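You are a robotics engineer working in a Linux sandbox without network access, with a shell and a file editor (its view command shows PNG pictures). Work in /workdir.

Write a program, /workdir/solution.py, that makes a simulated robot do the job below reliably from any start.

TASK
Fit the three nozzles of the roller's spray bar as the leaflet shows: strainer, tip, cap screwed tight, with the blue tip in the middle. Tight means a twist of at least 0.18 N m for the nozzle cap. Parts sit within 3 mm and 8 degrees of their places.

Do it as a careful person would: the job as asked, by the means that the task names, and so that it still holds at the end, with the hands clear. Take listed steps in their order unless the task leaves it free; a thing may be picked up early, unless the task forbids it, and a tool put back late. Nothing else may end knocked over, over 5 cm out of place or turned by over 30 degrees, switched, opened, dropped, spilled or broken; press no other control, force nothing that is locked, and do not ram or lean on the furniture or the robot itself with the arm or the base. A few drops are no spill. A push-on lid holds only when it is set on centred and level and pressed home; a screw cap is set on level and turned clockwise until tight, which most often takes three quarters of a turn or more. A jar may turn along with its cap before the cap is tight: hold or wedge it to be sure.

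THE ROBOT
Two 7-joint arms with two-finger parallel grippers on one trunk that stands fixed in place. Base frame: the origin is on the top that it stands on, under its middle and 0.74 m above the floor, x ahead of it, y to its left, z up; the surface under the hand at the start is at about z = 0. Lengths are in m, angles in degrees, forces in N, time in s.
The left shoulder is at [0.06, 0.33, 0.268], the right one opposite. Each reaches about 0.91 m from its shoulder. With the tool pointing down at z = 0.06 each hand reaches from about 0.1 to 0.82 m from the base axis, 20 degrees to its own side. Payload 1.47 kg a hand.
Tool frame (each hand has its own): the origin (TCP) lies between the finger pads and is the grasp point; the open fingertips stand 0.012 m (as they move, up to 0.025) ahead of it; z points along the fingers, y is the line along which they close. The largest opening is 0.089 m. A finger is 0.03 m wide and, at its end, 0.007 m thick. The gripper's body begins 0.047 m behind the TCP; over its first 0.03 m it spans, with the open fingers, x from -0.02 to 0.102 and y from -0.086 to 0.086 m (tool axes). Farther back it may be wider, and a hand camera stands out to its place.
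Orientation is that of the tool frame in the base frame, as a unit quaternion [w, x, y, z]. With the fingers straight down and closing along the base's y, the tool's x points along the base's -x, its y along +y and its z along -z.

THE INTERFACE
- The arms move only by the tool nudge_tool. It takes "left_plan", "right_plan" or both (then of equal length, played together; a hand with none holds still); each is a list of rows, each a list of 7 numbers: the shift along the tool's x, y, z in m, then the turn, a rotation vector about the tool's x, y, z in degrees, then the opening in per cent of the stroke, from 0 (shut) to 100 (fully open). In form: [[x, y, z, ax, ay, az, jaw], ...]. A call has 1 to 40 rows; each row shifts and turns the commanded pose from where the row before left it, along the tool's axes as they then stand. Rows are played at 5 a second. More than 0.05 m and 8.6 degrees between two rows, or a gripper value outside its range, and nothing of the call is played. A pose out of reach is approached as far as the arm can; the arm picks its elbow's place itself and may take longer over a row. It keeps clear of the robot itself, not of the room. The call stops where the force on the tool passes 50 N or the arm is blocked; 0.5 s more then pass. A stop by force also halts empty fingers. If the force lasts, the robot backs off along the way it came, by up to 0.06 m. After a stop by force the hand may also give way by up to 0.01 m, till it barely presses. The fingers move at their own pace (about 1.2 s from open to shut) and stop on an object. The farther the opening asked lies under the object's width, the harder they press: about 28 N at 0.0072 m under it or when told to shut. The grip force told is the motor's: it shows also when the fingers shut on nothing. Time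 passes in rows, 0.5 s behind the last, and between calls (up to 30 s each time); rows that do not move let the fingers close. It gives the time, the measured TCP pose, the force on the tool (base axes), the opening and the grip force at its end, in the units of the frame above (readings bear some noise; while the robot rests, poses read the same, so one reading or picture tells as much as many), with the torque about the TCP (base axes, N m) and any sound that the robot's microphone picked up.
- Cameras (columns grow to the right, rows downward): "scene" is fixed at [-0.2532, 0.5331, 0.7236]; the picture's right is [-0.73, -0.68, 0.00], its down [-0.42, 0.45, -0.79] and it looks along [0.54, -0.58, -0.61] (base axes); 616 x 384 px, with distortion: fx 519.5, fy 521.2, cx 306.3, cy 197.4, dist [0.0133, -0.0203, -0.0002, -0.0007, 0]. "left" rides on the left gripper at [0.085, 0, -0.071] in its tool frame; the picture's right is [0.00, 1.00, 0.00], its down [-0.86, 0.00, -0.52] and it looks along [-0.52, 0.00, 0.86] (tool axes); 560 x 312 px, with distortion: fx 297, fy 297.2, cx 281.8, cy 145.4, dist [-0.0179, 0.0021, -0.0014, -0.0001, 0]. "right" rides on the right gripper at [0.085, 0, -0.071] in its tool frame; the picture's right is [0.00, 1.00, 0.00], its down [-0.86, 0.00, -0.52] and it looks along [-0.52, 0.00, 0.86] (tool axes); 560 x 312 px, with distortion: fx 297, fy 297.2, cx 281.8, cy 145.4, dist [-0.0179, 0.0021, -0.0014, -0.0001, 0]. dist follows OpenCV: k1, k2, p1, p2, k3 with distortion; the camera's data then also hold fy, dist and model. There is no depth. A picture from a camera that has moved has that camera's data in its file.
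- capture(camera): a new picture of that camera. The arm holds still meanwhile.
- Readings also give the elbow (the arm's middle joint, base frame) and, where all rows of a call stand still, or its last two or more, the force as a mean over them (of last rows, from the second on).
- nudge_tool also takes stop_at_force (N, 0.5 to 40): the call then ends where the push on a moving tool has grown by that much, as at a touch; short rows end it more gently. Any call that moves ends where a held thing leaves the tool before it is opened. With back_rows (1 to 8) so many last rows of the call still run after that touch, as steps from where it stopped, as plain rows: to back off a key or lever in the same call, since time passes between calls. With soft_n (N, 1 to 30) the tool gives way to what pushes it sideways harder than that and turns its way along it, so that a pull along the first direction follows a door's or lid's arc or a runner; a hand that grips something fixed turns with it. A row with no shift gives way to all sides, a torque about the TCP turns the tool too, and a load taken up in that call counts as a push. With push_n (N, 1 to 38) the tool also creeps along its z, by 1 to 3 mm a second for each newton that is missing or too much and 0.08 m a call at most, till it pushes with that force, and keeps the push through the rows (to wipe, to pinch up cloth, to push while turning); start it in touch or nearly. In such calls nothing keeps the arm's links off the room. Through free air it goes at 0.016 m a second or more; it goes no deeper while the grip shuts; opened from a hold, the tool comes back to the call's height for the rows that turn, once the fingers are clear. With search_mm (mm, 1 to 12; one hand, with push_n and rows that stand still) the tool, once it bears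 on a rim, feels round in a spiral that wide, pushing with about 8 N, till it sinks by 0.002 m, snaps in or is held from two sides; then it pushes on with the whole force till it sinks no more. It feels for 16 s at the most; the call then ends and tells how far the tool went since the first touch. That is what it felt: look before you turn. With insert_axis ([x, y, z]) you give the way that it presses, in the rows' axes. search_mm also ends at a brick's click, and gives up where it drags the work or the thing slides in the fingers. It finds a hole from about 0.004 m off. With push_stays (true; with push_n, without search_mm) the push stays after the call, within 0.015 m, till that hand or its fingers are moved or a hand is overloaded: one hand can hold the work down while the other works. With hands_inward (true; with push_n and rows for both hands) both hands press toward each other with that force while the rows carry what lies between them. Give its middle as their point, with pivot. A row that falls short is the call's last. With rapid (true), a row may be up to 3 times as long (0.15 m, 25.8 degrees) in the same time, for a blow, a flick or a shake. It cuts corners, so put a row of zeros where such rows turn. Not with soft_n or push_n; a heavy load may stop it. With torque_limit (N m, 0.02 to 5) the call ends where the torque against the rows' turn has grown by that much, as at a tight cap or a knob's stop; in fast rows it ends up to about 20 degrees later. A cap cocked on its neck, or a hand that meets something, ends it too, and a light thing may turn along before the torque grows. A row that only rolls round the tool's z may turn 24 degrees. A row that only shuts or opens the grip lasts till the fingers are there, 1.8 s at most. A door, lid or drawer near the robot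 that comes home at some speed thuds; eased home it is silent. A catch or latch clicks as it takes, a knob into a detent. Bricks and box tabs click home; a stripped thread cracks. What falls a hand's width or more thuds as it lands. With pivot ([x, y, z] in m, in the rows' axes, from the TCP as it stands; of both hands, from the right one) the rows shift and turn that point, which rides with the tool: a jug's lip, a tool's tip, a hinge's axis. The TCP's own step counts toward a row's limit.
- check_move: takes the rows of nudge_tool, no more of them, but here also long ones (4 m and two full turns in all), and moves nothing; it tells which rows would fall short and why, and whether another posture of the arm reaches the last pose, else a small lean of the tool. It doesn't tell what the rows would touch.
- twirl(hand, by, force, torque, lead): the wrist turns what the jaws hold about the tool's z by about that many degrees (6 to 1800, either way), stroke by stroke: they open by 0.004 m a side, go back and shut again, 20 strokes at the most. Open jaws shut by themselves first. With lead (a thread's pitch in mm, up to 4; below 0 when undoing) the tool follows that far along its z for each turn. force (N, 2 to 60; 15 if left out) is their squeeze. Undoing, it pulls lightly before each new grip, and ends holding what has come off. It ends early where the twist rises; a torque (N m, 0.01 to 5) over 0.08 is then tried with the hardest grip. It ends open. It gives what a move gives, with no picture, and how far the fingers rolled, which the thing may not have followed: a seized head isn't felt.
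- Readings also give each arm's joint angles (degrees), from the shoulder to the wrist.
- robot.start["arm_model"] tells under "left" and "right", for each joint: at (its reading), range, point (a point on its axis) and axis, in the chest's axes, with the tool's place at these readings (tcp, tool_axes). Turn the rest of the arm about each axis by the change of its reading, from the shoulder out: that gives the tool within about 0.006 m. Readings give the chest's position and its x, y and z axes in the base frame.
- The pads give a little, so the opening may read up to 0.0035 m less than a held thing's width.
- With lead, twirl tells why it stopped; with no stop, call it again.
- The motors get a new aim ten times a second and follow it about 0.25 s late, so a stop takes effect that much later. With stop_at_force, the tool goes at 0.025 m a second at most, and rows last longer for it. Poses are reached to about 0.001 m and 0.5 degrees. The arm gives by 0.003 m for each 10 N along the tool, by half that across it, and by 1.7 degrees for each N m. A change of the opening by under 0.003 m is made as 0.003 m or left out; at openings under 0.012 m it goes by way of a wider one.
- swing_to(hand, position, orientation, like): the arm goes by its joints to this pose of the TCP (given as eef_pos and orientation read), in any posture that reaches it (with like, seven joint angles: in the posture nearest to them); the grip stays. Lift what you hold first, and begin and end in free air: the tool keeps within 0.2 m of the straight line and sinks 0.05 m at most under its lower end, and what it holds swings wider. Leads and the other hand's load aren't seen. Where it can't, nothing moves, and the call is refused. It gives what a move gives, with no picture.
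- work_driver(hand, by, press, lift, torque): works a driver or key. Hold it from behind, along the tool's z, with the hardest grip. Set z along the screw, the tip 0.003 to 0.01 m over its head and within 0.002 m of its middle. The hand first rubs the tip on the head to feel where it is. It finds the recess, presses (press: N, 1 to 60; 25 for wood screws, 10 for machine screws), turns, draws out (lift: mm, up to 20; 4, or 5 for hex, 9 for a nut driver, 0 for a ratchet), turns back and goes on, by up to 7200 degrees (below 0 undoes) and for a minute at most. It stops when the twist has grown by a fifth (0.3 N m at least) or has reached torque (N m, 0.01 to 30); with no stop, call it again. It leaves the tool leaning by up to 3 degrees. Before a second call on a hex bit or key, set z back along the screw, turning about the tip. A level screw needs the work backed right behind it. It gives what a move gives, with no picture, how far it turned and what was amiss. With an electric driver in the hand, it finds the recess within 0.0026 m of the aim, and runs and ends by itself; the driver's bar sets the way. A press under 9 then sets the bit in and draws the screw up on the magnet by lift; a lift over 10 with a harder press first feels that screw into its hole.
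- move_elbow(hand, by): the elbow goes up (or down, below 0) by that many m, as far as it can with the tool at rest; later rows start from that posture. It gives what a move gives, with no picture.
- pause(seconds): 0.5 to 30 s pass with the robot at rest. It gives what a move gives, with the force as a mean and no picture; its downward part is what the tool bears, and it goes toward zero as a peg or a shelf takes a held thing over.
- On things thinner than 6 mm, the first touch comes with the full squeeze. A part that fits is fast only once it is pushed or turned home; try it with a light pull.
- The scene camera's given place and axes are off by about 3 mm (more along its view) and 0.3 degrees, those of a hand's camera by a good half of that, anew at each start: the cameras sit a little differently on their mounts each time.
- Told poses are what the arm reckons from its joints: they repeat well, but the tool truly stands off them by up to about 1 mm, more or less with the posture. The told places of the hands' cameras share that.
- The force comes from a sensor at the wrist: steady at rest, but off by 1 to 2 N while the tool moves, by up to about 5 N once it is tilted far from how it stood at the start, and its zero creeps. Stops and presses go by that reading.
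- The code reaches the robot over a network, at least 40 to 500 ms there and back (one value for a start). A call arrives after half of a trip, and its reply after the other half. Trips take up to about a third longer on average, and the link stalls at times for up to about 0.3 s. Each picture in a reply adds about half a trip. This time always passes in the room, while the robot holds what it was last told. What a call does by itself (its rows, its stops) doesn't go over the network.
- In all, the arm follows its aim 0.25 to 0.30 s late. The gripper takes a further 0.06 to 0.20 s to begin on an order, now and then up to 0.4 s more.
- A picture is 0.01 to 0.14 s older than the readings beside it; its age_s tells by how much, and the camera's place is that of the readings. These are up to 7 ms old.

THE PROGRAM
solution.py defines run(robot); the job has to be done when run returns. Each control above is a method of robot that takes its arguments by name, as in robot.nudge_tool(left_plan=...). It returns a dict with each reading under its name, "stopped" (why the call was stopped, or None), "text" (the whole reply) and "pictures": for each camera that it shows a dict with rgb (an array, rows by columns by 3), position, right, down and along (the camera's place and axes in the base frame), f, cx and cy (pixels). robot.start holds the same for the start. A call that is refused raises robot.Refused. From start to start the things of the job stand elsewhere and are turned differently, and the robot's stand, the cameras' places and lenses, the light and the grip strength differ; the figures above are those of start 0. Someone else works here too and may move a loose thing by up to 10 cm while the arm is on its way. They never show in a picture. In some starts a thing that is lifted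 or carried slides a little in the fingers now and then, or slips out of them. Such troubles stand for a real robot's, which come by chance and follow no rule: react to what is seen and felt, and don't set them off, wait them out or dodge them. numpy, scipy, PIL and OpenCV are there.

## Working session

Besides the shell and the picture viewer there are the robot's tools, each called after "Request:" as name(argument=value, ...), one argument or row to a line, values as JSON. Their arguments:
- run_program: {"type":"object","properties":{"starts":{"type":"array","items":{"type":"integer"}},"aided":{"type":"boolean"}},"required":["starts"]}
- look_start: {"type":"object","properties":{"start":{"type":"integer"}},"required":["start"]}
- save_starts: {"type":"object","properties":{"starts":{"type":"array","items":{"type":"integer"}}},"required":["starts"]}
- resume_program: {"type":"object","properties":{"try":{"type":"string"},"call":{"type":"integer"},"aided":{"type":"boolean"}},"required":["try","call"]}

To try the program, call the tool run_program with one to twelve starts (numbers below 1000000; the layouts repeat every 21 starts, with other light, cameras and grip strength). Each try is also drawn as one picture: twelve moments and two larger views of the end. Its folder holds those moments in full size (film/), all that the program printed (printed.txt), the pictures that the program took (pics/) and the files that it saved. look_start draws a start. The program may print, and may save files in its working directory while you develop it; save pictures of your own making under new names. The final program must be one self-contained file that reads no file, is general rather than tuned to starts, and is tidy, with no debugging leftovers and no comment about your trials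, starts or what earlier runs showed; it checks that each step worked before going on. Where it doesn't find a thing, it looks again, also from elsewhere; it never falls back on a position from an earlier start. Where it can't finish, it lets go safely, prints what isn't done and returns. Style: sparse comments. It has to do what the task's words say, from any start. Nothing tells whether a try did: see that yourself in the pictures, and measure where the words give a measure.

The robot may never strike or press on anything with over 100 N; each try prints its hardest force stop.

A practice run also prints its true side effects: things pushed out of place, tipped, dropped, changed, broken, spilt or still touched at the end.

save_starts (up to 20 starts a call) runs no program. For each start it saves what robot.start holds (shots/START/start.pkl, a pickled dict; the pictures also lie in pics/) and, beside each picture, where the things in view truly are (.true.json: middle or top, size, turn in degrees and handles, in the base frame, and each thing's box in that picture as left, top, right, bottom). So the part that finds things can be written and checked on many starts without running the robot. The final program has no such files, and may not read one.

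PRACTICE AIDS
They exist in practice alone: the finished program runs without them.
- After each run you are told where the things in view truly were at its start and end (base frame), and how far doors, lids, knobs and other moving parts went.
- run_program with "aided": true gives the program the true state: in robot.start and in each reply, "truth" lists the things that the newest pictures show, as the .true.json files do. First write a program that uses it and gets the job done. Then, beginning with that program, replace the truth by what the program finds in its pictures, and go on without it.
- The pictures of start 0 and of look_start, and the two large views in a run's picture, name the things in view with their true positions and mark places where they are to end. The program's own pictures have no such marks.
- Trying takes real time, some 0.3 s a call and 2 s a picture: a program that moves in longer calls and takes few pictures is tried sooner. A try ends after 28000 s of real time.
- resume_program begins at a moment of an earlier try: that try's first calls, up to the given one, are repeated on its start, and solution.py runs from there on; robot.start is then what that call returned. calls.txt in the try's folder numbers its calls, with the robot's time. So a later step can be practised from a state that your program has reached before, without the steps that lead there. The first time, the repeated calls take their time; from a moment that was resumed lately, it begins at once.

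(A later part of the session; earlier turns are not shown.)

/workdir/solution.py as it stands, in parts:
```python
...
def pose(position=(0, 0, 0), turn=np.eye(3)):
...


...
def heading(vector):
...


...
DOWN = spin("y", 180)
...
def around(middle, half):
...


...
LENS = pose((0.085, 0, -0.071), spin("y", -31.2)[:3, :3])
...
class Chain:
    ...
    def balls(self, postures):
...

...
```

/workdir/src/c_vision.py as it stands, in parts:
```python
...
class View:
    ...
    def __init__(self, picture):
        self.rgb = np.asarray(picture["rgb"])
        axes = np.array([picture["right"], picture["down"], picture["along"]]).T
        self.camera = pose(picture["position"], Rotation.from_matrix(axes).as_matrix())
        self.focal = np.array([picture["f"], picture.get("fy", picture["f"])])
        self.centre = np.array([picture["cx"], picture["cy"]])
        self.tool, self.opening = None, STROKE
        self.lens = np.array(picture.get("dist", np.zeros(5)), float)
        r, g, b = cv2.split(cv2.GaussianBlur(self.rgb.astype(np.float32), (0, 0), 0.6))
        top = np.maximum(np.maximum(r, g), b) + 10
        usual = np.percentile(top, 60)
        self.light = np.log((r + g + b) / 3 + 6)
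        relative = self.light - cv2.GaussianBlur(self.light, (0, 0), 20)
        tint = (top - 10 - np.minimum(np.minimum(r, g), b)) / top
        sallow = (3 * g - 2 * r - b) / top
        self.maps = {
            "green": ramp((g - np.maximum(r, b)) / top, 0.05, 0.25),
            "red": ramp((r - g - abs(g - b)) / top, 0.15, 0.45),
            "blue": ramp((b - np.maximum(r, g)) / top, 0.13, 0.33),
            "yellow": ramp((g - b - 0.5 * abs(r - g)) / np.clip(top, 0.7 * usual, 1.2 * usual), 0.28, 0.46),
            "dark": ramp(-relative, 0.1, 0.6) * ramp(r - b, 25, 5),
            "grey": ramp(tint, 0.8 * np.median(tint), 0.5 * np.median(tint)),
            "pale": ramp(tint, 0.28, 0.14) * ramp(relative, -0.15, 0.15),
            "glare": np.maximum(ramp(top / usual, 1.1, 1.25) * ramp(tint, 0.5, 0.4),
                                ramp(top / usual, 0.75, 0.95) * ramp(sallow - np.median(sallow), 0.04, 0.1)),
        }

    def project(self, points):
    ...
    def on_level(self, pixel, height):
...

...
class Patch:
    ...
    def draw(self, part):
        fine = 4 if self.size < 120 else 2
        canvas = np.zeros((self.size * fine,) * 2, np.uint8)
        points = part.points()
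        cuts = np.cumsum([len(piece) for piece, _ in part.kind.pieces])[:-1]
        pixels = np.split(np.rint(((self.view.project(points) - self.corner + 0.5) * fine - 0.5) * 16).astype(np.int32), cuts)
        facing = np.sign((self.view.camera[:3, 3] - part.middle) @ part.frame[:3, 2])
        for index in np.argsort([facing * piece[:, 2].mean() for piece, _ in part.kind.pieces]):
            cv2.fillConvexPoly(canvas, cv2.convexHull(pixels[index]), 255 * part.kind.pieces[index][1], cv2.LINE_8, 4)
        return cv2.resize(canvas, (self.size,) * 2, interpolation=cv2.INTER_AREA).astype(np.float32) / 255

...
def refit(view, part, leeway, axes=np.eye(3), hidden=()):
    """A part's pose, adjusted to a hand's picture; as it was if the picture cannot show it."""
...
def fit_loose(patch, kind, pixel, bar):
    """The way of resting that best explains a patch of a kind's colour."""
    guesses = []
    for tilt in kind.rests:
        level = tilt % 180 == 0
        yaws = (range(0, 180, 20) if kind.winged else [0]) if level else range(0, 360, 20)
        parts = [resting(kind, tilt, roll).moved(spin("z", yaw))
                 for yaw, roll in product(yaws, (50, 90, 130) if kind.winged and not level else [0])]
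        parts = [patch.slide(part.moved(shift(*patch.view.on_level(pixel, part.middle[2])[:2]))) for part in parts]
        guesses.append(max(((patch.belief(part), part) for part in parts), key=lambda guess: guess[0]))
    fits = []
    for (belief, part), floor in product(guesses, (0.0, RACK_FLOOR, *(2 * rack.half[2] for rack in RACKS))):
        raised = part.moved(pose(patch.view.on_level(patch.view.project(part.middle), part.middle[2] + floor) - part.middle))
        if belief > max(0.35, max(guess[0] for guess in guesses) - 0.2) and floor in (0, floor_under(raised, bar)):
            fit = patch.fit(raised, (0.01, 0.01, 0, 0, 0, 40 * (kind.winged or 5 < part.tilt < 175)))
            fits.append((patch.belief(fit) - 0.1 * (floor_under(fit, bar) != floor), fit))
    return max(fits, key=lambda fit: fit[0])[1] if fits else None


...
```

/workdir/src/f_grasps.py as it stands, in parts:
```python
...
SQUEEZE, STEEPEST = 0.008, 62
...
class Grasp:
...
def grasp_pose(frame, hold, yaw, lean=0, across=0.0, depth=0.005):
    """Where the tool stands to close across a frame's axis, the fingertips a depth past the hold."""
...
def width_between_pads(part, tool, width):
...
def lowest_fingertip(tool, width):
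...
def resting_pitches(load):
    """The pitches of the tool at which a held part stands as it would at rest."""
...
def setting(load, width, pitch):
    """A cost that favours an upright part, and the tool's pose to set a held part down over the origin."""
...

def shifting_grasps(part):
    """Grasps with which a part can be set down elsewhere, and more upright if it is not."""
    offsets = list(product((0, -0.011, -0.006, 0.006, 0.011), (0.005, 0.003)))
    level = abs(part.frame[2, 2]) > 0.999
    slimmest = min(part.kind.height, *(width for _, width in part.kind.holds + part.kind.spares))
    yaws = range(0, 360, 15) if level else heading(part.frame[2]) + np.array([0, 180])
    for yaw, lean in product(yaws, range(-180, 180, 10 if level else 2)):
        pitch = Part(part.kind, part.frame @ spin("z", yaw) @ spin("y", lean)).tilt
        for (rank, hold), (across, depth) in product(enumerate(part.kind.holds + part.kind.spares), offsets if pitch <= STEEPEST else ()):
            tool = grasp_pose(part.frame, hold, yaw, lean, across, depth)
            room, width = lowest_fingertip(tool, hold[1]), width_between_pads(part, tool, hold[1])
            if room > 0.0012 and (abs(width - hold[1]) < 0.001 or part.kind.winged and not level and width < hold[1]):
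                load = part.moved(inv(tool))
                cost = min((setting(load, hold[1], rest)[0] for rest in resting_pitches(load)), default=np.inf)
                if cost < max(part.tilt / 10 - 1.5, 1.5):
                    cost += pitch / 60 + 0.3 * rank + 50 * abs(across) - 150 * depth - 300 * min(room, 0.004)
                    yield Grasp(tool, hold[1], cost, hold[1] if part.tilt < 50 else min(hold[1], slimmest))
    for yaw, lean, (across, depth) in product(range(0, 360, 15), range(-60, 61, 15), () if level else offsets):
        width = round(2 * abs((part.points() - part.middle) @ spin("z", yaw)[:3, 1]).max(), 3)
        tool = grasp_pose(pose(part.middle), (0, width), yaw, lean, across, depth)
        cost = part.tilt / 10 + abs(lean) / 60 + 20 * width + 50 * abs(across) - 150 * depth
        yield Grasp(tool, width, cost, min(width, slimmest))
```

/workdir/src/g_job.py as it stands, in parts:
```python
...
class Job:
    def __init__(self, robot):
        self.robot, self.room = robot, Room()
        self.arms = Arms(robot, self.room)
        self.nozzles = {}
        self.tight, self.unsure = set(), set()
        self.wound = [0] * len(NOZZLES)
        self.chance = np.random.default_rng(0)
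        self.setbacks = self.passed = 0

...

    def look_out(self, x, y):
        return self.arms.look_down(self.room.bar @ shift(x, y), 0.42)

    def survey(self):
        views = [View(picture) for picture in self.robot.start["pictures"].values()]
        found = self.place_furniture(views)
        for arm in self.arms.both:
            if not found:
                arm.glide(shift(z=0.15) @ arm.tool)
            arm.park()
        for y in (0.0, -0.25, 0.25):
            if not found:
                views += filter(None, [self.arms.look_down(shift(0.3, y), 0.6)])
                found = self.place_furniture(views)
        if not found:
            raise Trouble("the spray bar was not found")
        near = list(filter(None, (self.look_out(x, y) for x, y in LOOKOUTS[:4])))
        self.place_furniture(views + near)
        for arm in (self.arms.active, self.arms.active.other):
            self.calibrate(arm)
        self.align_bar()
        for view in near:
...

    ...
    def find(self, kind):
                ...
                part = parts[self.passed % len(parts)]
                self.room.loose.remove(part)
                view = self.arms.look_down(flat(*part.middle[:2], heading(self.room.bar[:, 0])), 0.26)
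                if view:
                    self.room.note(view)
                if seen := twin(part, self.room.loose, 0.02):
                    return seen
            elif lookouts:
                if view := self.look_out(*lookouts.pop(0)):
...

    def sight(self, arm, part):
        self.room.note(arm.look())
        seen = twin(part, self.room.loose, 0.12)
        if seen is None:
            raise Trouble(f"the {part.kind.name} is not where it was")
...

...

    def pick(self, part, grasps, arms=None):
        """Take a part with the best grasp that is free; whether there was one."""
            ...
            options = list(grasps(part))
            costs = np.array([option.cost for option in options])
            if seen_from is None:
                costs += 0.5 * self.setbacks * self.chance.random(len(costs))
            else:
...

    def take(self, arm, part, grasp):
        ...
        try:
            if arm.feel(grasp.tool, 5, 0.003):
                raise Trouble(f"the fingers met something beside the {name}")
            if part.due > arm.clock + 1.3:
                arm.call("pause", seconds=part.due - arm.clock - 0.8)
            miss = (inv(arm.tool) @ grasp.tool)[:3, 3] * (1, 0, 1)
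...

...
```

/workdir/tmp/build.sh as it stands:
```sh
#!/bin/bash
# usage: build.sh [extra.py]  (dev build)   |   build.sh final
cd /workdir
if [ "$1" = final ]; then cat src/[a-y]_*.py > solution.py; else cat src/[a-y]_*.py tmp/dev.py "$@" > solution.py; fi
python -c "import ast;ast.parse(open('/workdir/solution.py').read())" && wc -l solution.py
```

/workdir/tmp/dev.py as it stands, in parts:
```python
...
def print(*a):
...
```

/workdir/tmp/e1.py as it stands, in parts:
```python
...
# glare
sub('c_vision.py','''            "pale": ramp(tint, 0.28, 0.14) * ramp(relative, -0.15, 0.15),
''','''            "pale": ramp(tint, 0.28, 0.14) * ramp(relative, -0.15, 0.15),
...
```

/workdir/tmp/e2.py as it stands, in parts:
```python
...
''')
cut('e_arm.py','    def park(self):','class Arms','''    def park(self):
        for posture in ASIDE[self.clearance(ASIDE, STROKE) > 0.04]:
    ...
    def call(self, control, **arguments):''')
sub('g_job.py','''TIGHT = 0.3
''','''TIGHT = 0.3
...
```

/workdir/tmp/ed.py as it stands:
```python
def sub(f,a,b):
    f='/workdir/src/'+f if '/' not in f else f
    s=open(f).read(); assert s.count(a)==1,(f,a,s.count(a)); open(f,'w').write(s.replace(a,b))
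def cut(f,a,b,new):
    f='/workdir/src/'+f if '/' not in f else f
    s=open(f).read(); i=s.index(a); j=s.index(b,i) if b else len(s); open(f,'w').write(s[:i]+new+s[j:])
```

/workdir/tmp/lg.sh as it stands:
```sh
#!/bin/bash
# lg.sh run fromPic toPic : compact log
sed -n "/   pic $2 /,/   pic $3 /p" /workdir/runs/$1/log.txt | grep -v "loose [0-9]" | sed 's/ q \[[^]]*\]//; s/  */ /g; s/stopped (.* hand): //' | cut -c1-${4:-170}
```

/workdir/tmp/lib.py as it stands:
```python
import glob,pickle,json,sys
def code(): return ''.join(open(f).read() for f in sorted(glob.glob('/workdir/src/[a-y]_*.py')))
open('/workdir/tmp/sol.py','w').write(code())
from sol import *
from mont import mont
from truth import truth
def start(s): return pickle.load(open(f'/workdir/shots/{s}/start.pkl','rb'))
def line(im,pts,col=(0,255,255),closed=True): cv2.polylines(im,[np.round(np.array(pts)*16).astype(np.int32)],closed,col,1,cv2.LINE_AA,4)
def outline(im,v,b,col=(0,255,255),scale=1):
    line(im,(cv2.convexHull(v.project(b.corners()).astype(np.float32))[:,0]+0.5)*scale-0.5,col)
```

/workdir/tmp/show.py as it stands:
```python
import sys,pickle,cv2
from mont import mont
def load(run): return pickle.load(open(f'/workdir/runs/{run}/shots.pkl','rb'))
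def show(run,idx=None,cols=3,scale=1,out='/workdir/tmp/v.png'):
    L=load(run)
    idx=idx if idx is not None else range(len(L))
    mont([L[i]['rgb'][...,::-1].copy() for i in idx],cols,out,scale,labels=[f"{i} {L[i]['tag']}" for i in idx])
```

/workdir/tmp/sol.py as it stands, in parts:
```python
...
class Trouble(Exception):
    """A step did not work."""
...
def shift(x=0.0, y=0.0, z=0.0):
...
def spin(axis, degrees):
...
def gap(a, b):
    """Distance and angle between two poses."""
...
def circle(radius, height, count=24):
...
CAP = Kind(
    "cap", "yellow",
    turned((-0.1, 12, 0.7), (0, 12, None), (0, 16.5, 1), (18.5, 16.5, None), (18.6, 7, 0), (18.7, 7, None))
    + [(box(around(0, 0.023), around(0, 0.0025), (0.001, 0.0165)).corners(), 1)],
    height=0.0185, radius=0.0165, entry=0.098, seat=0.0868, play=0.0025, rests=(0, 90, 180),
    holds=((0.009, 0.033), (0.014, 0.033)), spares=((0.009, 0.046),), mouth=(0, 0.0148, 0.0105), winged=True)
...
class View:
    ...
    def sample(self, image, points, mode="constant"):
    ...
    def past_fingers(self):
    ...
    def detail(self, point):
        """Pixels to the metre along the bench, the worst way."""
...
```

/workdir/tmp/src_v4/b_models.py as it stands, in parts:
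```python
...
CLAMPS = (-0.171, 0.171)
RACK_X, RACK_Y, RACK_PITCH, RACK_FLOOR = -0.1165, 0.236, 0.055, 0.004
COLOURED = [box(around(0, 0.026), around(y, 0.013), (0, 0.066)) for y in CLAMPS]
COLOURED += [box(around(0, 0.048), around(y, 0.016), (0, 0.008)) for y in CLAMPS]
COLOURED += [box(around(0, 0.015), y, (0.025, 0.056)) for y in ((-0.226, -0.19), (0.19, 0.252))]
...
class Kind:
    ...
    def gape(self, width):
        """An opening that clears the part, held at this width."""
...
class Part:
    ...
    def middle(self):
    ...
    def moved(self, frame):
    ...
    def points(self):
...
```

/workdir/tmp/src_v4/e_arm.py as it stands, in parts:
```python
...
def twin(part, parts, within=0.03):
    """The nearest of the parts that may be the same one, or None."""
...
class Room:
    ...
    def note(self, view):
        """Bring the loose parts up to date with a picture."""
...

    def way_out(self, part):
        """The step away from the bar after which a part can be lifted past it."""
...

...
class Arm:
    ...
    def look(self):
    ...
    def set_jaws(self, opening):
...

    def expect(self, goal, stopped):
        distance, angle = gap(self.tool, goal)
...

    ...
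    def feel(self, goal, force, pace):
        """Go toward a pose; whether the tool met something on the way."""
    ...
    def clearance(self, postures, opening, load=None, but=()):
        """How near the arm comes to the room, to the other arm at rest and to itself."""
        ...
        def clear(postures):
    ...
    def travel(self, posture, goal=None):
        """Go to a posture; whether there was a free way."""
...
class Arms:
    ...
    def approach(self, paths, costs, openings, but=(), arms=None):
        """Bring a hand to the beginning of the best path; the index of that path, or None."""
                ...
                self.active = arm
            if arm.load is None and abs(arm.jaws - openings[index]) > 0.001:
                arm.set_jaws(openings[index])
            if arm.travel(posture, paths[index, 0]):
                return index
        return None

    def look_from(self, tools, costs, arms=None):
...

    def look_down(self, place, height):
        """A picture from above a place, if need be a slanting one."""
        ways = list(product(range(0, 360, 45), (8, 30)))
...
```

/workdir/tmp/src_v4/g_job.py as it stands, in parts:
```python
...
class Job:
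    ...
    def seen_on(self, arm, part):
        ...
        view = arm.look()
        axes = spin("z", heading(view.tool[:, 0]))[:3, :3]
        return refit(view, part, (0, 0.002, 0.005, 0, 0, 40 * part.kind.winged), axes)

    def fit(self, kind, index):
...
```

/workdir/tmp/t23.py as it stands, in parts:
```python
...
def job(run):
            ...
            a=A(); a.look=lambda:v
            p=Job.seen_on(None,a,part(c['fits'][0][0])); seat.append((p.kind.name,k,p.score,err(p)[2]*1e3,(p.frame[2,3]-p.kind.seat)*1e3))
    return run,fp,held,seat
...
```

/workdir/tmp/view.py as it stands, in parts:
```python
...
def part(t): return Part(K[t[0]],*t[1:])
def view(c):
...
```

View /workdir/tmp/v.png

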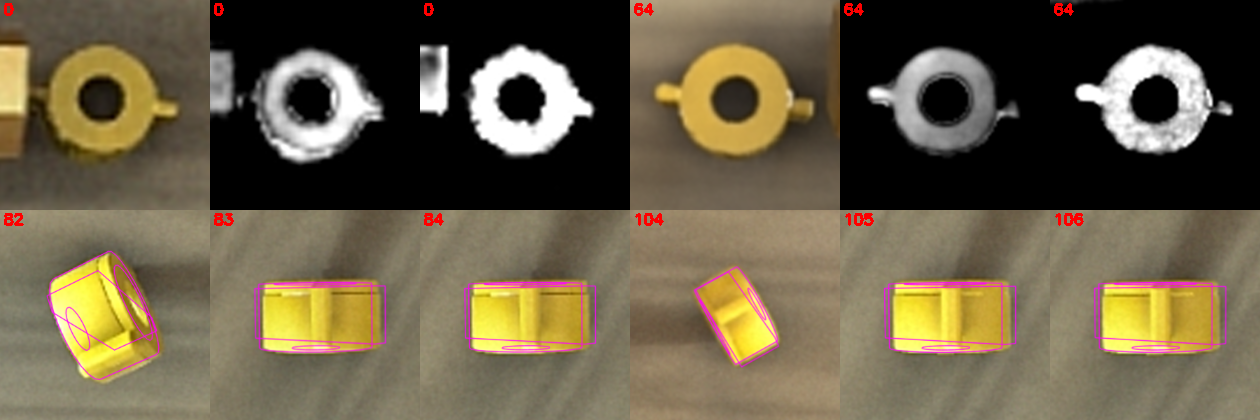

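```bash
cd /workdir/tmp; cat > t28.py <<'E'
from view import *
import glob,os
for d in sorted(glob.glob('/workdir/runs/034*')+glob.glob('/workdir/runs/02[38]*')):
    run=os.path.basename(d); L=load(run); B=[];C=[]
    for k in range(0,len(L),2):
        c=L[k]
        if c.get('bar') is None or not c.get('truth') or c['tag'] not in('look_from','sight'): continue
        v=view(c); r,g,b=cv2.split(cv2.GaussianBlur(v.rgb.astype(np.float32),(0,0),0.6)); top=np.maximum(np.maximum(r,g),b)+10; usual=np.percentile(top,60)
        x=(g - b - 0.5 * abs(r - g)) / np.clip(top, 0.7 * usual, 1.2 * usual); m=np.percentile(x,70)
        for t in c['truth']:
            p=np.array(t['centre'])
            if 'cap' in t['name'] and t['tilt']<5 and p[2]<.03 and v.detail(p)>500 and v.sample(v.past_fingers(),p+circle(.03,0)).min()>.5:
                s=v.sample(x,p+circle(0.012,0.009)); o=v.sample(x,p+circle(0.04,-0.009))
                if np.median(s)>np.median(o)+.05: C.append((np.median(s),np.median(s)-m)); B.append((np.percentile(o,75),np.percentile(o,75)-m,m))
    if C: print(run,len(C),'cap min',np.min(C,0).round(2),'med',np.median(C,0).round(2),'bench max',np.max(B,0).round(2),'med',np.median(B,0).round(2))
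E
python t28.py; ./lg.sh 034_start26 46 52 150 | grep -v "^ > \|pic .*call\|swing" | head -24; ./lg.sh 034_start25 96 103 150 | grep  "+ pic\|swing" | head -20
```

```text
023_start1 1 cap min [0.6  0.47] med [0.6  0.47] bench max [0.14 0.01 0.14] med [0.14 0.01 0.14]
023_start12 12 cap min [0.26 0.13] med [0.66 0.52] bench max [0.21 0.01 0.2 ] med [0.15 0.   0.14]
023_start15 8 cap min [0.2 0.1] med [0.37 0.25] bench max [0.14 0.01 0.13] med [ 0.1  -0.02  0.11]
023_start18 8 cap min [0.52 0.43] med [0.62 0.52] bench max [0.14 0.03 0.12] med [0.12 0.01 0.12]
023_start2 14 cap min [0.26 0.16] med [0.6  0.49] bench max [0.15 0.02 0.13] med [0.11 0.01 0.11]
023_start8 17 cap min [0.2  0.09] med [0.59 0.46] bench max [0.18 0.07 0.13] med [0.13 0.01 0.12]
028_start1 102 cap min [0.5  0.38] med [0.63 0.5 ] bench max [0.15 0.02 0.14] med [0.13 0.   0.12]
028_start16 61 cap min [0.22 0.11] med [0.66 0.53] bench max [0.21 0.09 0.15] med [0.14 0.01 0.13]
028_start20 185 cap min [0.2 0.1] med [0.67 0.52] bench max [0.17 0.03 0.15] med [0.15 0.01 0.15]
034_start22 13 cap min [0.51 0.41] med [0.64 0.52] bench max [0.14 0.01 0.14] med [0.12 0.   0.11]
034_start24 16 cap min [0.38 0.27] med [0.67 0.55] bench max [0.15 0.03 0.14] med [0.13 0.01 0.13]
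034_start25 20 cap min [0.46 0.35] med [0.63 0.5 ] bench max [0.37 0.23 0.14] med [0.12 0.   0.12]
034_start26 20 cap min [0.37 0.26] med [0.59 0.48] bench max [0.14 0.03 0.12] med [0.12 0.01 0.12]
034_start27 15 cap min [0.6  0.45] med [0.71 0.57] bench max [0.17 0.01 0.16] med [0.16 0.01 0.15]
034_start28 14 cap min [0.59 0.45] med [0.66 0.52] bench max [0.16 0.03 0.15] med [0.15 0.01 0.14]
034_start30 13 cap min [0.43 0.29] med [0.6  0.46] bench max [0.16 0.02 0.15] med [0.15 0.01 0.14]
034_start31 21 cap min [0.46 0.35] med [0.63 0.51] bench max [0.14 0.02 0.12] med [0.12 0.01 0.11]
034_start32 15 cap min [0.17 0.04] med [0.43 0.31] bench max [0.14 0.02 0.14] med [0.12 0.   0.12]
034_start34 14 cap min [0.6  0.46] med [0.66 0.52] bench max [0.17 0.02 0.15] med [0.15 0.01 0.14]
034_start35 29 cap min [0.42 0.3 ] med [0.64 0.52] bench max [0.14 0.02 0.13] med [0.13 0.01 0.13]
034_start36 17 cap min [0.2 0.1] med [0.52 0.39] bench max [0.16 0.04 0.14] med [0.13 0.   0.13]
 + pic 46 cap [ 147.5 -167.3 9.3] tilt 0 yaw 80 sc 0.92 | err(tool) [-0.6 0.2 -0.4] tilt 0 yaw 80.0 det 1212
 + pic 46 cap [ 241.7 -120.6 9.3] tilt 0 yaw 120 sc 0.92 | err(tool) [-0.2 0.8 -0.4] tilt 0 yaw 119.0 det 1422
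 c236 454.0 r nudge 24 5 [ 241.3 -121.2 29.4] yaw 134.6 w 44.1 F [-0.6 -0.2 0. ] Mz 0.01 
 c237 455.3 r nudge 1 [ 241.3 -121.3 29.4] yaw 134.6 w 25.2 F [-0.3 0. -0.2] Mz 0.02 
 c238 456.6 r nudge 1 [ 241.3 -121.3 29.3] yaw 134.6 w 44.1 F [-0.6 -0.3 -0.2] Mz 0.02 
 c239 458.3 r nudge 5 [ 242.7 -120.5 99.6] yaw 134.6 w 44.1 F [-0.6 -0.2 0. ] Mz 0.0 
Trying again: the cap was not gripped as meant.
 c240 460.0 r nudge 1 [ 242.6 -120.2 99.4] yaw 134.6 w 88.7 F [-0.5 -0.2 0.2] Mz 0.01 
 + pic 48 cap [249. -26.1 9.4] tilt 0 yaw 124 sc 0.91 | err(tool) [ 0.2 0.9 -0.3] tilt 0 yaw 125.0 det 1158
 c248 470.2 r nudge 1 [306.3 -25.9 149. ] yaw 179.9 w 43.5 F [ 0.3 -0.4 0.6] Mz -0.04 
 + pic 49 cap [249.3 -26. 9.3] tilt 0 yaw 126 sc 0.91 | err(tool) [ 0.4 1. -0.4] tilt 0 yaw 125.0 det 1421
 c254 482.2 r nudge 24 5 [249.3 -26.4 29.8] yaw 141.0 w 43.5 F [-0.5 -0.3 0.1] Mz 0.01 
 c255 484.3 r nudge 1 [249.3 -26.4 29.9] yaw 141.0 w 32.8 F [-0.4 -0.3 0.6] Mz 0.01 
 c256 486.9 r nudge 5 [250.1 -25.3 98.9] yaw 141.5 w 32.8 F [-0.2 -0.1 0. ] Mz 0.01 
 refit cap [ 332.3 -217.6 141.7] tilt 0 yaw 105 sc 0.90 | err(tool) [-3.4 0.6 4.3] tilt 1 yaw 104.0 moved [-3.7 0. 0. ] 0.0
 refit cap [ 332.2 -217.6 141.7] tilt 2 yaw 105 sc 0.90 | err(tool) [-3.4 0.6 4.3] tilt 1 yaw 104.0 moved [0. 0. 0.] 1.5
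Trying again: the cap slid in the fingers.
 refit cap [ 332.3 -217.7 141.7] tilt 0 yaw 105 sc 0.90 | err(tool) [-3.5 0.6 4.3] tilt 1 yaw 104.0 moved [-0. 0. 0.] 0.0
 refit cap [ 332.3 -217.6 141.7] tilt 2 yaw 105 sc 0.90 | err(tool) [-3.4 0.6 4.3] tilt 1 yaw 104.0 moved [ 0.1 -0. 0. ] 1.4
 c267 500.3 r nudge 10 3 [ 236.4 -138.1 47.2] yaw 149.8 w 32.8 F [-0.4 -0.3 0.2] Mz 0.01 
 c268 506.9 r nudge 32 2 [ 236.2 -138.3 25.6] yaw 149.7 w 32.8 F [-0.4 -0.4 0.2] Mz 0.02 stopped in row 30 (right hand): the force on the tool changed
 c269 508.1 r nudge 1 [ 236.3 -138.3 25.6] yaw 149.7 w 44.1 F [-0.4 -0.4 -0.2] Mz 0.02 
 c270 509.9 r nudge 5 [ 237.3 -138. 100.1] yaw 150.0 w 44.1 F [-0.2 -0.5 0. ] Mz 0.02 
 c271 511.6 r nudge 1 [ 237.1 -138. 99.6] yaw 150.2 w 88.7 F [-0.2 -0.2 0. ] Mz 0.01 
 + pic 96 cap [ 244.2 -115.3 16.7] tilt 90 yaw 39 sc 0.72 | err(tool) [-4.5 0.2 9.5] tilt 90 yaw 120.0 det 902
 c584 1314.1 r swing [ 237.4 -102.8 104.9] yaw 119.9 w 51.7 F [-0.3 0.3 -0.7] Mz 0.01 
 + pic 97 cap [ 244.9 -112.5 16.5] tilt 90 yaw -13 sc 0.77 | err(tool) [-4.4 2. 7.9] tilt 90 yaw 120.0 det 1309
 + pic 98 cap [ 247.2 -117.8 9.3] tilt 0 yaw -10 sc 0.74 | err(tool) [-8.1 1.3 16.3] tilt 90 yaw 120.0 det 1244
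 c591 1326.5 r swing [ 255. -136. 98.8] yaw 140.1 w 43.7 F [-0.3 0.4 -0.6] Mz 0.01 
 + pic 99 cap [ 243. -108.3 16.7] tilt 90 yaw 28 sc 0.87 | err(tool) [-2.5 1.7 6.3] tilt 90 yaw 120.0 det 1699
 + pic 100 cap [ 243. -108.3 16.7] tilt 90 yaw 28 sc 0.87 | err(tool) [-2.5 1.7 6.3] tilt 90 yaw 120.0 det 1698
 c598 1337.9 r swing [ 242.9 -108.5 105.8] yaw 134.7 w 52.8 F [-0.2 0.4 -0.7] Mz 0.0 
 + pic 101 cap [ 242.4 -110. 16.7] tilt 90 yaw 32 sc 0.79 | err(tool) [-3.1 0.3 6.3] tilt 90 yaw 120.0 det 1454
 + pic 102 cap [ 242.4 -110. 16.7] tilt 90 yaw 32 sc 0.79 | err(tool) [-3.1 0.3 6.3] tilt 90 yaw 120.0 det 1454
 c605 1348.4 r swing [ 243. -108.5 166.3] yaw 134.8 w 88.9 F [-0.2 0.4 -0.7] Mz 0.0 
 c606 1351.1 r swing [ 299.4 -110.2 149. ] yaw -180.0 w 88.9 F [-0.2 0.6 -0.5] Mz 0.04 
```

```bash
cd /workdir/tmp; python - <<'E'
from ed import *
sub('c_vision.py','1.2 * usual), 0.28, 0.46)','1.2 * usual), 0.21, 0.38)')
sub('c_vision.py','(50, 90, 130) if kind.winged','(0, 50, 90, 130) if kind.winged')
sub('e_arm.py','''    def way_out(self''','''    def follow(self, part, view, within):
        """A part as a new picture shows it, or None; a cap seen edge-on keeps the top that it had."""
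        self.note(view)
        seen = twin(part, self.loose, within)
        if seen and seen.kind is CAP and seen.frame[:, 2] @ part.frame[:, 2] < -0.5:
            ray = seen.middle - view.camera[:3, 3]
            if abs(ray @ seen.frame[:3, 2]) < 0.35 * norm(ray):
                seen.frame = seen.frame @ shift(z=CAP.height) @ spin("x", 180)
        return seen

    def way_out(self''')
sub('e_arm.py','''            if arm.load is None and abs(arm.jaws - openings[index]) > 0.001:
                arm.set_jaws(openings[index])
            if arm.travel(posture, paths[index, 0]):
                return index
''','''            opening = arm.jaws if arm.load else openings[index]
            if opening < arm.jaws - 0.001:
                arm.set_jaws(opening)
            if arm.travel(posture, paths[index, 0]):
                if opening > arm.jaws + 0.001:
                    arm.set_jaws(opening)
                return index
''')
J='g_job.py'
sub(J,'''                if view:
                    self.room.note(view)
                if seen := twin(part, self.room.loose, 0.02):
                    return seen
''','''                if view and (seen := self.room.follow(part, view, 0.02)):
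                    return seen
''')
sub(J,'''        self.room.note(arm.look())
        seen = twin(part, self.room.loose, 0.12)
''','''        seen = self.room.follow(part, arm.look(), 0.12)
''')
sub(J,'''            costs = np.array([option.cost for option in options])
''','''            costs = np.array([option.cost + 2 * self.failures_like(option) for option in options])
''')
sub(J,'''    def pick(self''','''    def failures_like(self, grasp):
        gaps = (gap(tool, grasp.tool) for tool in self.failed)
        return sum(distance < 0.02 and angle < 25 for distance, angle in gaps)

    def pick(self''')
sub(J,'''        try:
            if arm.feel(grasp.tool, 5, 0.003):
                raise Trouble(f"the fingers met something beside the {name}")
''','''        self.failed.append(grasp.tool)
        try:
            if arm.feel(grasp.tool, 5, 0.003):
                raise Trouble(f"the fingers met something beside the {name}")
            arm.expect(grasp.tool, None)
''')
sub(J,'''            self.room.loose.remove(part)
            aside =''','''            self.room.loose.remove(part)
            self.failed.clear()
            aside =''')
sub(J,'''        self.chance = np''','''        self.failed = []
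        self.chance = np''')
E
python t19.py 034_start32 034_start25:0:140:2 034_start36:0:90:2 023_start15:0:90:2 033_start5:0:110:2 033_start9:0:110:2 | grep cap | cut -c1-200; sed -i 's/Job.seen_on(None,a,part/seen_on(v,part/; s/c\[.tag.\]==.seen_on./c["tag"] in ("seen_on","set_on","stroke")/' t23.py; python t23.py 034_start32 034_start36 034_start25 034_start26 034_start28 034_start35 | cut -c1-260
```

```text
('cap', 0, np.False_) 41 / 41 sc [0.81 0.88] err [1.1 2.5 3.9] 
('cap', 0, np.True_) 52 / 52 sc [0.83 0.9 ] err [0.8 1.4 1.9] 
('cap', 83, np.False_) 1 / 1 sc [0.89 0.89] err [1.9 1.9 1.9] 
('cap', 83, np.True_) 62 / 63 sc [0.75 0.93] err [1.  1.7 4.3] 25:113as90
('cap', 180, np.True_) 14 / 14 sc [0.67 0.72] err [0.9 1.5 1.7] 
034_start32 FP [] 0 slid []
034_start36 FP [] 0 slid []
034_start25 FP [] 0 slid [('cap', 118, [-1.2, -0.1, -9.2], [6.7, 2.7, -9.2])]
034_start26 FP [] 0 slid [('cap', 50, [0.3, 0.6, 4.3], [-3.8, 0.7, 4.3])]
034_start28 FP [] 0 slid []
034_start35 FP [] 0 slid [('strainer', 26, [-1.1, 0.7, 3.5], [-4.5, 0.6, 3.5])]
strainer 20 held |err| before/after 50,90,max [[0.5, 1.1, 4.5], [0.5, 0.9, 1.1], [0.7, 1.7, 4.5], [0.5, 1.1, 1.2]]
red tip 23 held |err| before/after 50,90,max [[0.5, 1.3, 2.0], [0.3, 0.7, 0.8], [0.5, 1.3, 1.8], [0.4, 1.1, 1.4]]
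blue tip 6 held |err| before/after 50,90,max [[0.4, 0.8, 0.9], [0.6, 1.0, 1.2], [0.4, 1.1, 1.2], [0.5, 1.4, 1.9]]
cap 26 held |err| before/after 50,90,max [[0.7, 2.2, 3.4], [0.2, 0.6, 1.0], [0.5, 3.4, 6.7], [0.4, 1.0, 2.7]]
strainer 18 score, zerr, z-seat min/med/max [[0.64, 0.81, 0.83], [-2.66, -0.28, 2.42], [-2.66, -0.28, 2.42]]
red tip 12 score, zerr, z-seat min/med/max [[0.88, 0.9, 0.93], [-1.47, -0.44, 0.21], [-1.47, -0.44, 0.21]]
blue tip 6 score, zerr, z-seat min/med/max [[0.92, 0.93, 0.94], [-1.72, -0.02, 0.35], [-1.72, -0.02, 0.35]]
cap 119 score, zerr, z-seat min/med/max [[0.76, 0.89, 0.95], [-1.8, 0.03, 2.45], [-5.56, -2.32, 1.56]]
```

```bash
cd /workdir/tmp; python - <<'E'
from ed import *
cut('e_arm.py','''
    def look_down(self''',None,'')
J='g_job.py'
cut(J,'    def look_out(self','    def survey(','''    def whim(self, count):
        """Chance costs that grow with the setbacks, so that a new attempt goes another way."""
        return 0.5 * self.setbacks * self.chance.random(count)

    def look_down(self, place, height):
        """A picture from above a place, if need be a slanting one."""
        ways = list(product(range(0, 360, 45), (8, 30)))
        cameras = [place @ spin("z", yaw) @ spin("y", slant) @ shift(z=height) @ DOWN for yaw, slant in ways]
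        costs = [abs(np.sin(np.radians(yaw))) + slant / 15 for yaw, slant in ways] + self.whim(len(ways))
        return self.arms.look_from(cameras @ inv(LENS), costs)

    def look_out(self, x, y):
        return self.look_down(self.room.bar @ shift(x, y), 0.42)

''')
s=open('/workdir/src/'+J).read().replace('self.arms.look_down','self.look_down').replace('costs += 0.5 * self.setbacks * self.chance.random(len(costs))','costs += self.whim(len(costs))'); open('/workdir/src/'+J,'w').write(s)
E
cd ..; tmp/build.sh final; awk 'length>120{print FILENAME":"FNR": "$0}' src/*.py; python -m pyflakes solution.py 2>&1 | head
```

```text
1518 solution.py
src/b_models.py:30:     ("green", 0.055, -2.0, list(product((-0.055, 0.055), CLAMPS)) + list(product((0,), (-0.225, -0.115, 0.115, 0.225)))),
src/b_models.py:34:     ("pale", 0.010, 1.0, list(product(around(RACK_X, 0.011), (-0.31, -0.263, -0.209, -0.16, 0.16, 0.209, 0.263, 0.31)))),
src/b_models.py:35:     ("pale", 0.010, -1.0, list(product(around(RACK_X, 0.028), (-0.31, -0.263, -0.209, -0.16, 0.16, 0.209, 0.263, 0.31)))),
src/b_models.py:82:     turned((0, 5.8, 1), (1, 6.6, 1), (4.8, 6.6, None), (4.8, 6.3, 0), (20.8, 6.3, None), (20.8, 7.2, 1), (28, 7.2, None),
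src/c_vision.py:87:         plans[colour, height] = cv2.GaussianBlur(sum(view.sample(view.maps[colour], grid) for view in views), (0, 0), 1.2)
src/c_vision.py:132:         pixels = np.split(np.rint(((self.view.project(points) - self.corner + 0.5) * fine - 0.5) * 16).astype(np.int32), cuts)
src/c_vision.py:169:             metal = sum(self.view.sample(self.view.maps[colour], mesh, "nearest") for colour in ("grey", "green", "dark"))
src/c_vision.py:192:             return part.moved(pivot @ pose(motion[:3], Rotation.from_rotvec(motion[3:], degrees=True).as_matrix()) @ inv(pivot))
src/c_vision.py:218:     return refit(view, part, (0, 0.002, 0.005, 0, 0, 40 * part.kind.winged), spin("z", heading(view.tool[:, 0]))[:3, :3])
src/c_vision.py:249:         raised = part.moved(pose(patch.view.on_level(patch.view.project(part.middle), part.middle[2] + floor) - part.middle))
src/e_arm.py:84:     squares = (points ** 2).sum(-1)[..., None] + (balls ** 2).sum(-1)[..., None, :] - 2 * points @ balls.swapaxes(-1, -2)
src/e_arm.py:208:                 spare = self.clearance(postures[live], opening, None if index else self.load, but) - (0.003 if index else 0.012)
src/f_grasps.py:76:         for (rank, hold), (across, depth) in product(enumerate(part.kind.holds + part.kind.spares), offsets if pitch <= STEEPEST else ()):
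src/g_job.py:168:             choice = self.arms.approach(paths, costs, [part.kind.gape(option.width) for option in options], [part], arms)
src/g_job.py:233:         for cost, tool in sorted((setting(arm.load, arm.opening, pitch) for pitch in pitches), key=lambda way: way[0])[:3]:
src/g_job.py:372:             paths = [[shift(z=0.045) @ grip] + [grip @ spin("z", turn) for turn in range(0, length + 1, 15)] for grip in grips]
python3.13: No module named pyflakes
```

```bash
cd /workdir/tmp; python - <<'E'
from ed import *
B='b_models.py'
sub(B,'''RACK_X, RACK_Y, RACK_PITCH, RACK_FLOOR = -0.1165, 0.236, 0.055, 0.004
''','''RACK_X, RACK_Y, RACK_PITCH, RACK_FLOOR = -0.1165, 0.236, 0.055, 0.004
RACK_WEBS = (-0.31, -0.263, -0.209, -0.16, 0.16, 0.209, 0.263, 0.31)
''')
sub(B,'list(product((-0.055, 0.055), CLAMPS)) + list(product((0,), (-0.225, -0.115, 0.115, 0.225)))','[*product((-0.055, 0.055), CLAMPS), *product((0,), (-0.225, -0.115, 0.115, 0.225))]')
sub(B,'around(RACK_X, 0.011), (-0.31, -0.263, -0.209, -0.16, 0.16, 0.209, 0.263, 0.31))','around(RACK_X, 0.011), RACK_WEBS)')
sub(B,'around(RACK_X, 0.028), (-0.31, -0.263, -0.209, -0.16, 0.16, 0.209, 0.263, 0.31))','around(RACK_X, 0.028), RACK_WEBS)')
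sub(B,'''(20.8, 7.2, 1), (28, 7.2, None),
           (28, 10.5, 1)''','''(20.8, 7.2, 1),
           (28, 7.2, None), (28, 10.5, 1)''')
C='c_vision.py'
sub(C,'''        plans[colour, height] = cv2.GaussianBlur(sum(view.sample(view.maps[colour], grid) for view in views), (0, 0), 1.2)
''','''        plan = sum(view.sample(view.maps[colour], grid) for view in views)
        plans[colour, height] = cv2.GaussianBlur(plan, (0, 0), 1.2)
''')
sub(C,'''        points = part.points()
        cuts = np.cumsum([len(piece) for piece, _ in part.kind.pieces])[:-1]
        pixels = np.split(np.rint(((self.view.project(points) - self.corner + 0.5) * fine - 0.5) * 16).astype(np.int32), cuts)
''','''        points = (self.view.project(part.points()) - self.corner + 0.5) * fine - 0.5
        cuts = np.cumsum([len(piece) for piece, _ in part.kind.pieces])[:-1]
        pixels = np.split(np.rint(points * 16).astype(np.int32), cuts)
''')
sub(C,'''            metal = sum(self.view.sample(self.view.maps[colour], mesh, "nearest") for colour in ("grey", "green", "dark"))
''','''            metal = sum(self.view.sample(self.view.maps[name], mesh, "nearest") for name in ("grey", "green", "dark"))
''')
sub(C,'''            return part.moved(pivot @ pose(motion[:3], Rotation.from_rotvec(motion[3:], degrees=True).as_matrix()) @ inv(pivot))
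''','''            turn = Rotation.from_rotvec(motion[3:], degrees=True).as_matrix()
            return part.moved(pivot @ pose(motion[:3], turn) @ inv(pivot))
''')
sub(C,'''    return refit(view, part, (0, 0.002, 0.005, 0, 0, 40 * part.kind.winged), spin("z", heading(view.tool[:, 0]))[:3, :3])
''','''    axes = spin("z", heading(view.tool[:, 0]))[:3, :3]
    return refit(view, part, (0, 0.002, 0.005, 0, 0, 40 * part.kind.winged), axes)
''')
sub(C,'''        raised = part.moved(pose(patch.view.on_level(patch.view.project(part.middle), part.middle[2] + floor) - part.middle))
''','''        middle = patch.view.on_level(patch.view.project(part.middle), part.middle[2] + floor)
        raised = part.moved(pose(middle - part.middle))
''')
A='e_arm.py'
sub(A,'''    squares = (points ** 2).sum(-1)[..., None] + (balls ** 2).sum(-1)[..., None, :] - 2 * points @ balls.swapaxes(-1, -2)
    return np.sqrt(squares.clip(0)) - radii
''','''    squares = (points ** 2).sum(-1)[..., None] + (balls ** 2).sum(-1)[..., None, :]
    return np.sqrt((squares - 2 * points @ balls.swapaxes(-1, -2)).clip(0)) - radii
''')
sub(A,'''                spare = self.clearance(postures[live], opening, None if index else self.load, but) - (0.003 if index else 0.012)
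''','''                load, margin = (None, 0.003) if index else (self.load, 0.012)
                spare = self.clearance(postures[live], opening, load, but) - margin
''')
sub(A,'''    def expect(self, goal, stopped):''','''    def expect(self, goal, stopped=None):''')
cut('f_grasps.py','def shifting_grasps(',None,'''def shifting_grasps(part):
    """Grasps with which a part can be set down elsewhere, and more upright if it is not."""
    holds = part.kind.holds + part.kind.spares
    offsets = list(product((0, -0.011, -0.006, 0.006, 0.011), (0.005, 0.003)))
    level = abs(part.frame[2, 2]) > 0.999
    slimmest = min(part.kind.height, *(width for _, width in holds))
    yaws = range(0, 360, 15) if level else heading(part.frame[2]) + np.array([0, 180])
    for yaw, lean in product(yaws, range(-180, 180, 10 if level else 2)):
        pitch = Part(part.kind, part.frame @ spin("z", yaw) @ spin("y", lean)).tilt
        for (rank, hold), (across, depth) in product(enumerate(holds), offsets if pitch <= STEEPEST else ()):
            tool = grasp_pose(part.frame, hold, yaw, lean, across, depth)
            room, width = lowest_fingertip(tool, hold[1]), width_between_pads(part, tool, hold[1])
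            if room > 0.0012 and (abs(width - hold[1]) < 0.001 or part.kind.winged and not level and width < hold[1]):
                load = part.moved(inv(tool))
                cost = min((setting(load, hold[1], rest)[0] for rest in resting_pitches(load)), default=np.inf)
                if cost < max(part.tilt / 10 - 1.5, 1.5):
                    cost += pitch / 60 + 0.3 * rank + 50 * abs(across) - 150 * depth - 300 * min(room, 0.004)
                    yield Grasp(tool, hold[1], cost, hold[1] if part.tilt < 50 else min(hold[1], slimmest))
    for yaw, lean, (across, depth) in product(range(0, 360, 15), range(-60, 61, 15), () if level else offsets):
        width = round(2 * abs((part.points() - part.middle) @ spin("z", yaw)[:3, 1]).max(), 3)
        tool = grasp_pose(pose(part.middle), (0, width), yaw, lean, across, depth)
        cost = part.tilt / 10 + abs(lean) / 60 + 20 * width + 50 * abs(across) - 150 * depth
        yield Grasp(tool, width, cost, min(width, slimmest))
''')
J='g_job.py'
sub(J,'arm.expect(grasp.tool, None)','arm.expect(grasp.tool)')
sub(J,'''            choice = self.arms.approach(paths, costs, [part.kind.gape(option.width) for option in options], [part], arms)
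''','''            openings = [part.kind.gape(option.width) for option in options]
            choice = self.arms.approach(paths, costs, openings, [part], arms)
''')
sub(J,'''        for cost, tool in sorted((setting(arm.load, arm.opening, pitch) for pitch in pitches), key=lambda way: way[0])[:3]:
''','''        settings = sorted((setting(arm.load, arm.opening, pitch) for pitch in pitches), key=lambda way: way[0])
        for cost, tool in settings[:3]:
''')
sub(J,'''            paths = [[shift(z=0.045) @ grip] + [grip @ spin("z", turn) for turn in range(0, length + 1, 15)] for grip in grips]
''','''            turns = [spin("z", turn) for turn in range(0, length + 1, 15)]
            paths = [[shift(z=0.045) @ grip, *(grip @ turns)] for grip in grips]
''')
E
cd ..; tmp/build.sh final; awk 'length>120{print FILENAME":"FNR}' src/*.py; python - <<'E'
import ast,re,collections
s=open('/workdir/solution.py').read(); t=ast.parse(s)
names=set()
for n in ast.walk(t):
    if isinstance(n,(ast.FunctionDef,ast.ClassDef)): names.add(n.name)
    if isinstance(n,ast.Name) and isinstance(n.ctx,ast.Store): names.add(n.id)
    if isinstance(n,ast.Attribute) and isinstance(n.ctx,ast.Store): names.add(n.attr)
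    if isinstance(n,ast.alias): names.add(n.asname or n.name)
print([n for n in names if len(re.findall(r'\b'+n+r'\b',s))<2])
E
tmp/build.sh
```

```text
1528 solution.py
['__post_init__', 'run']
1608 solution.py
```

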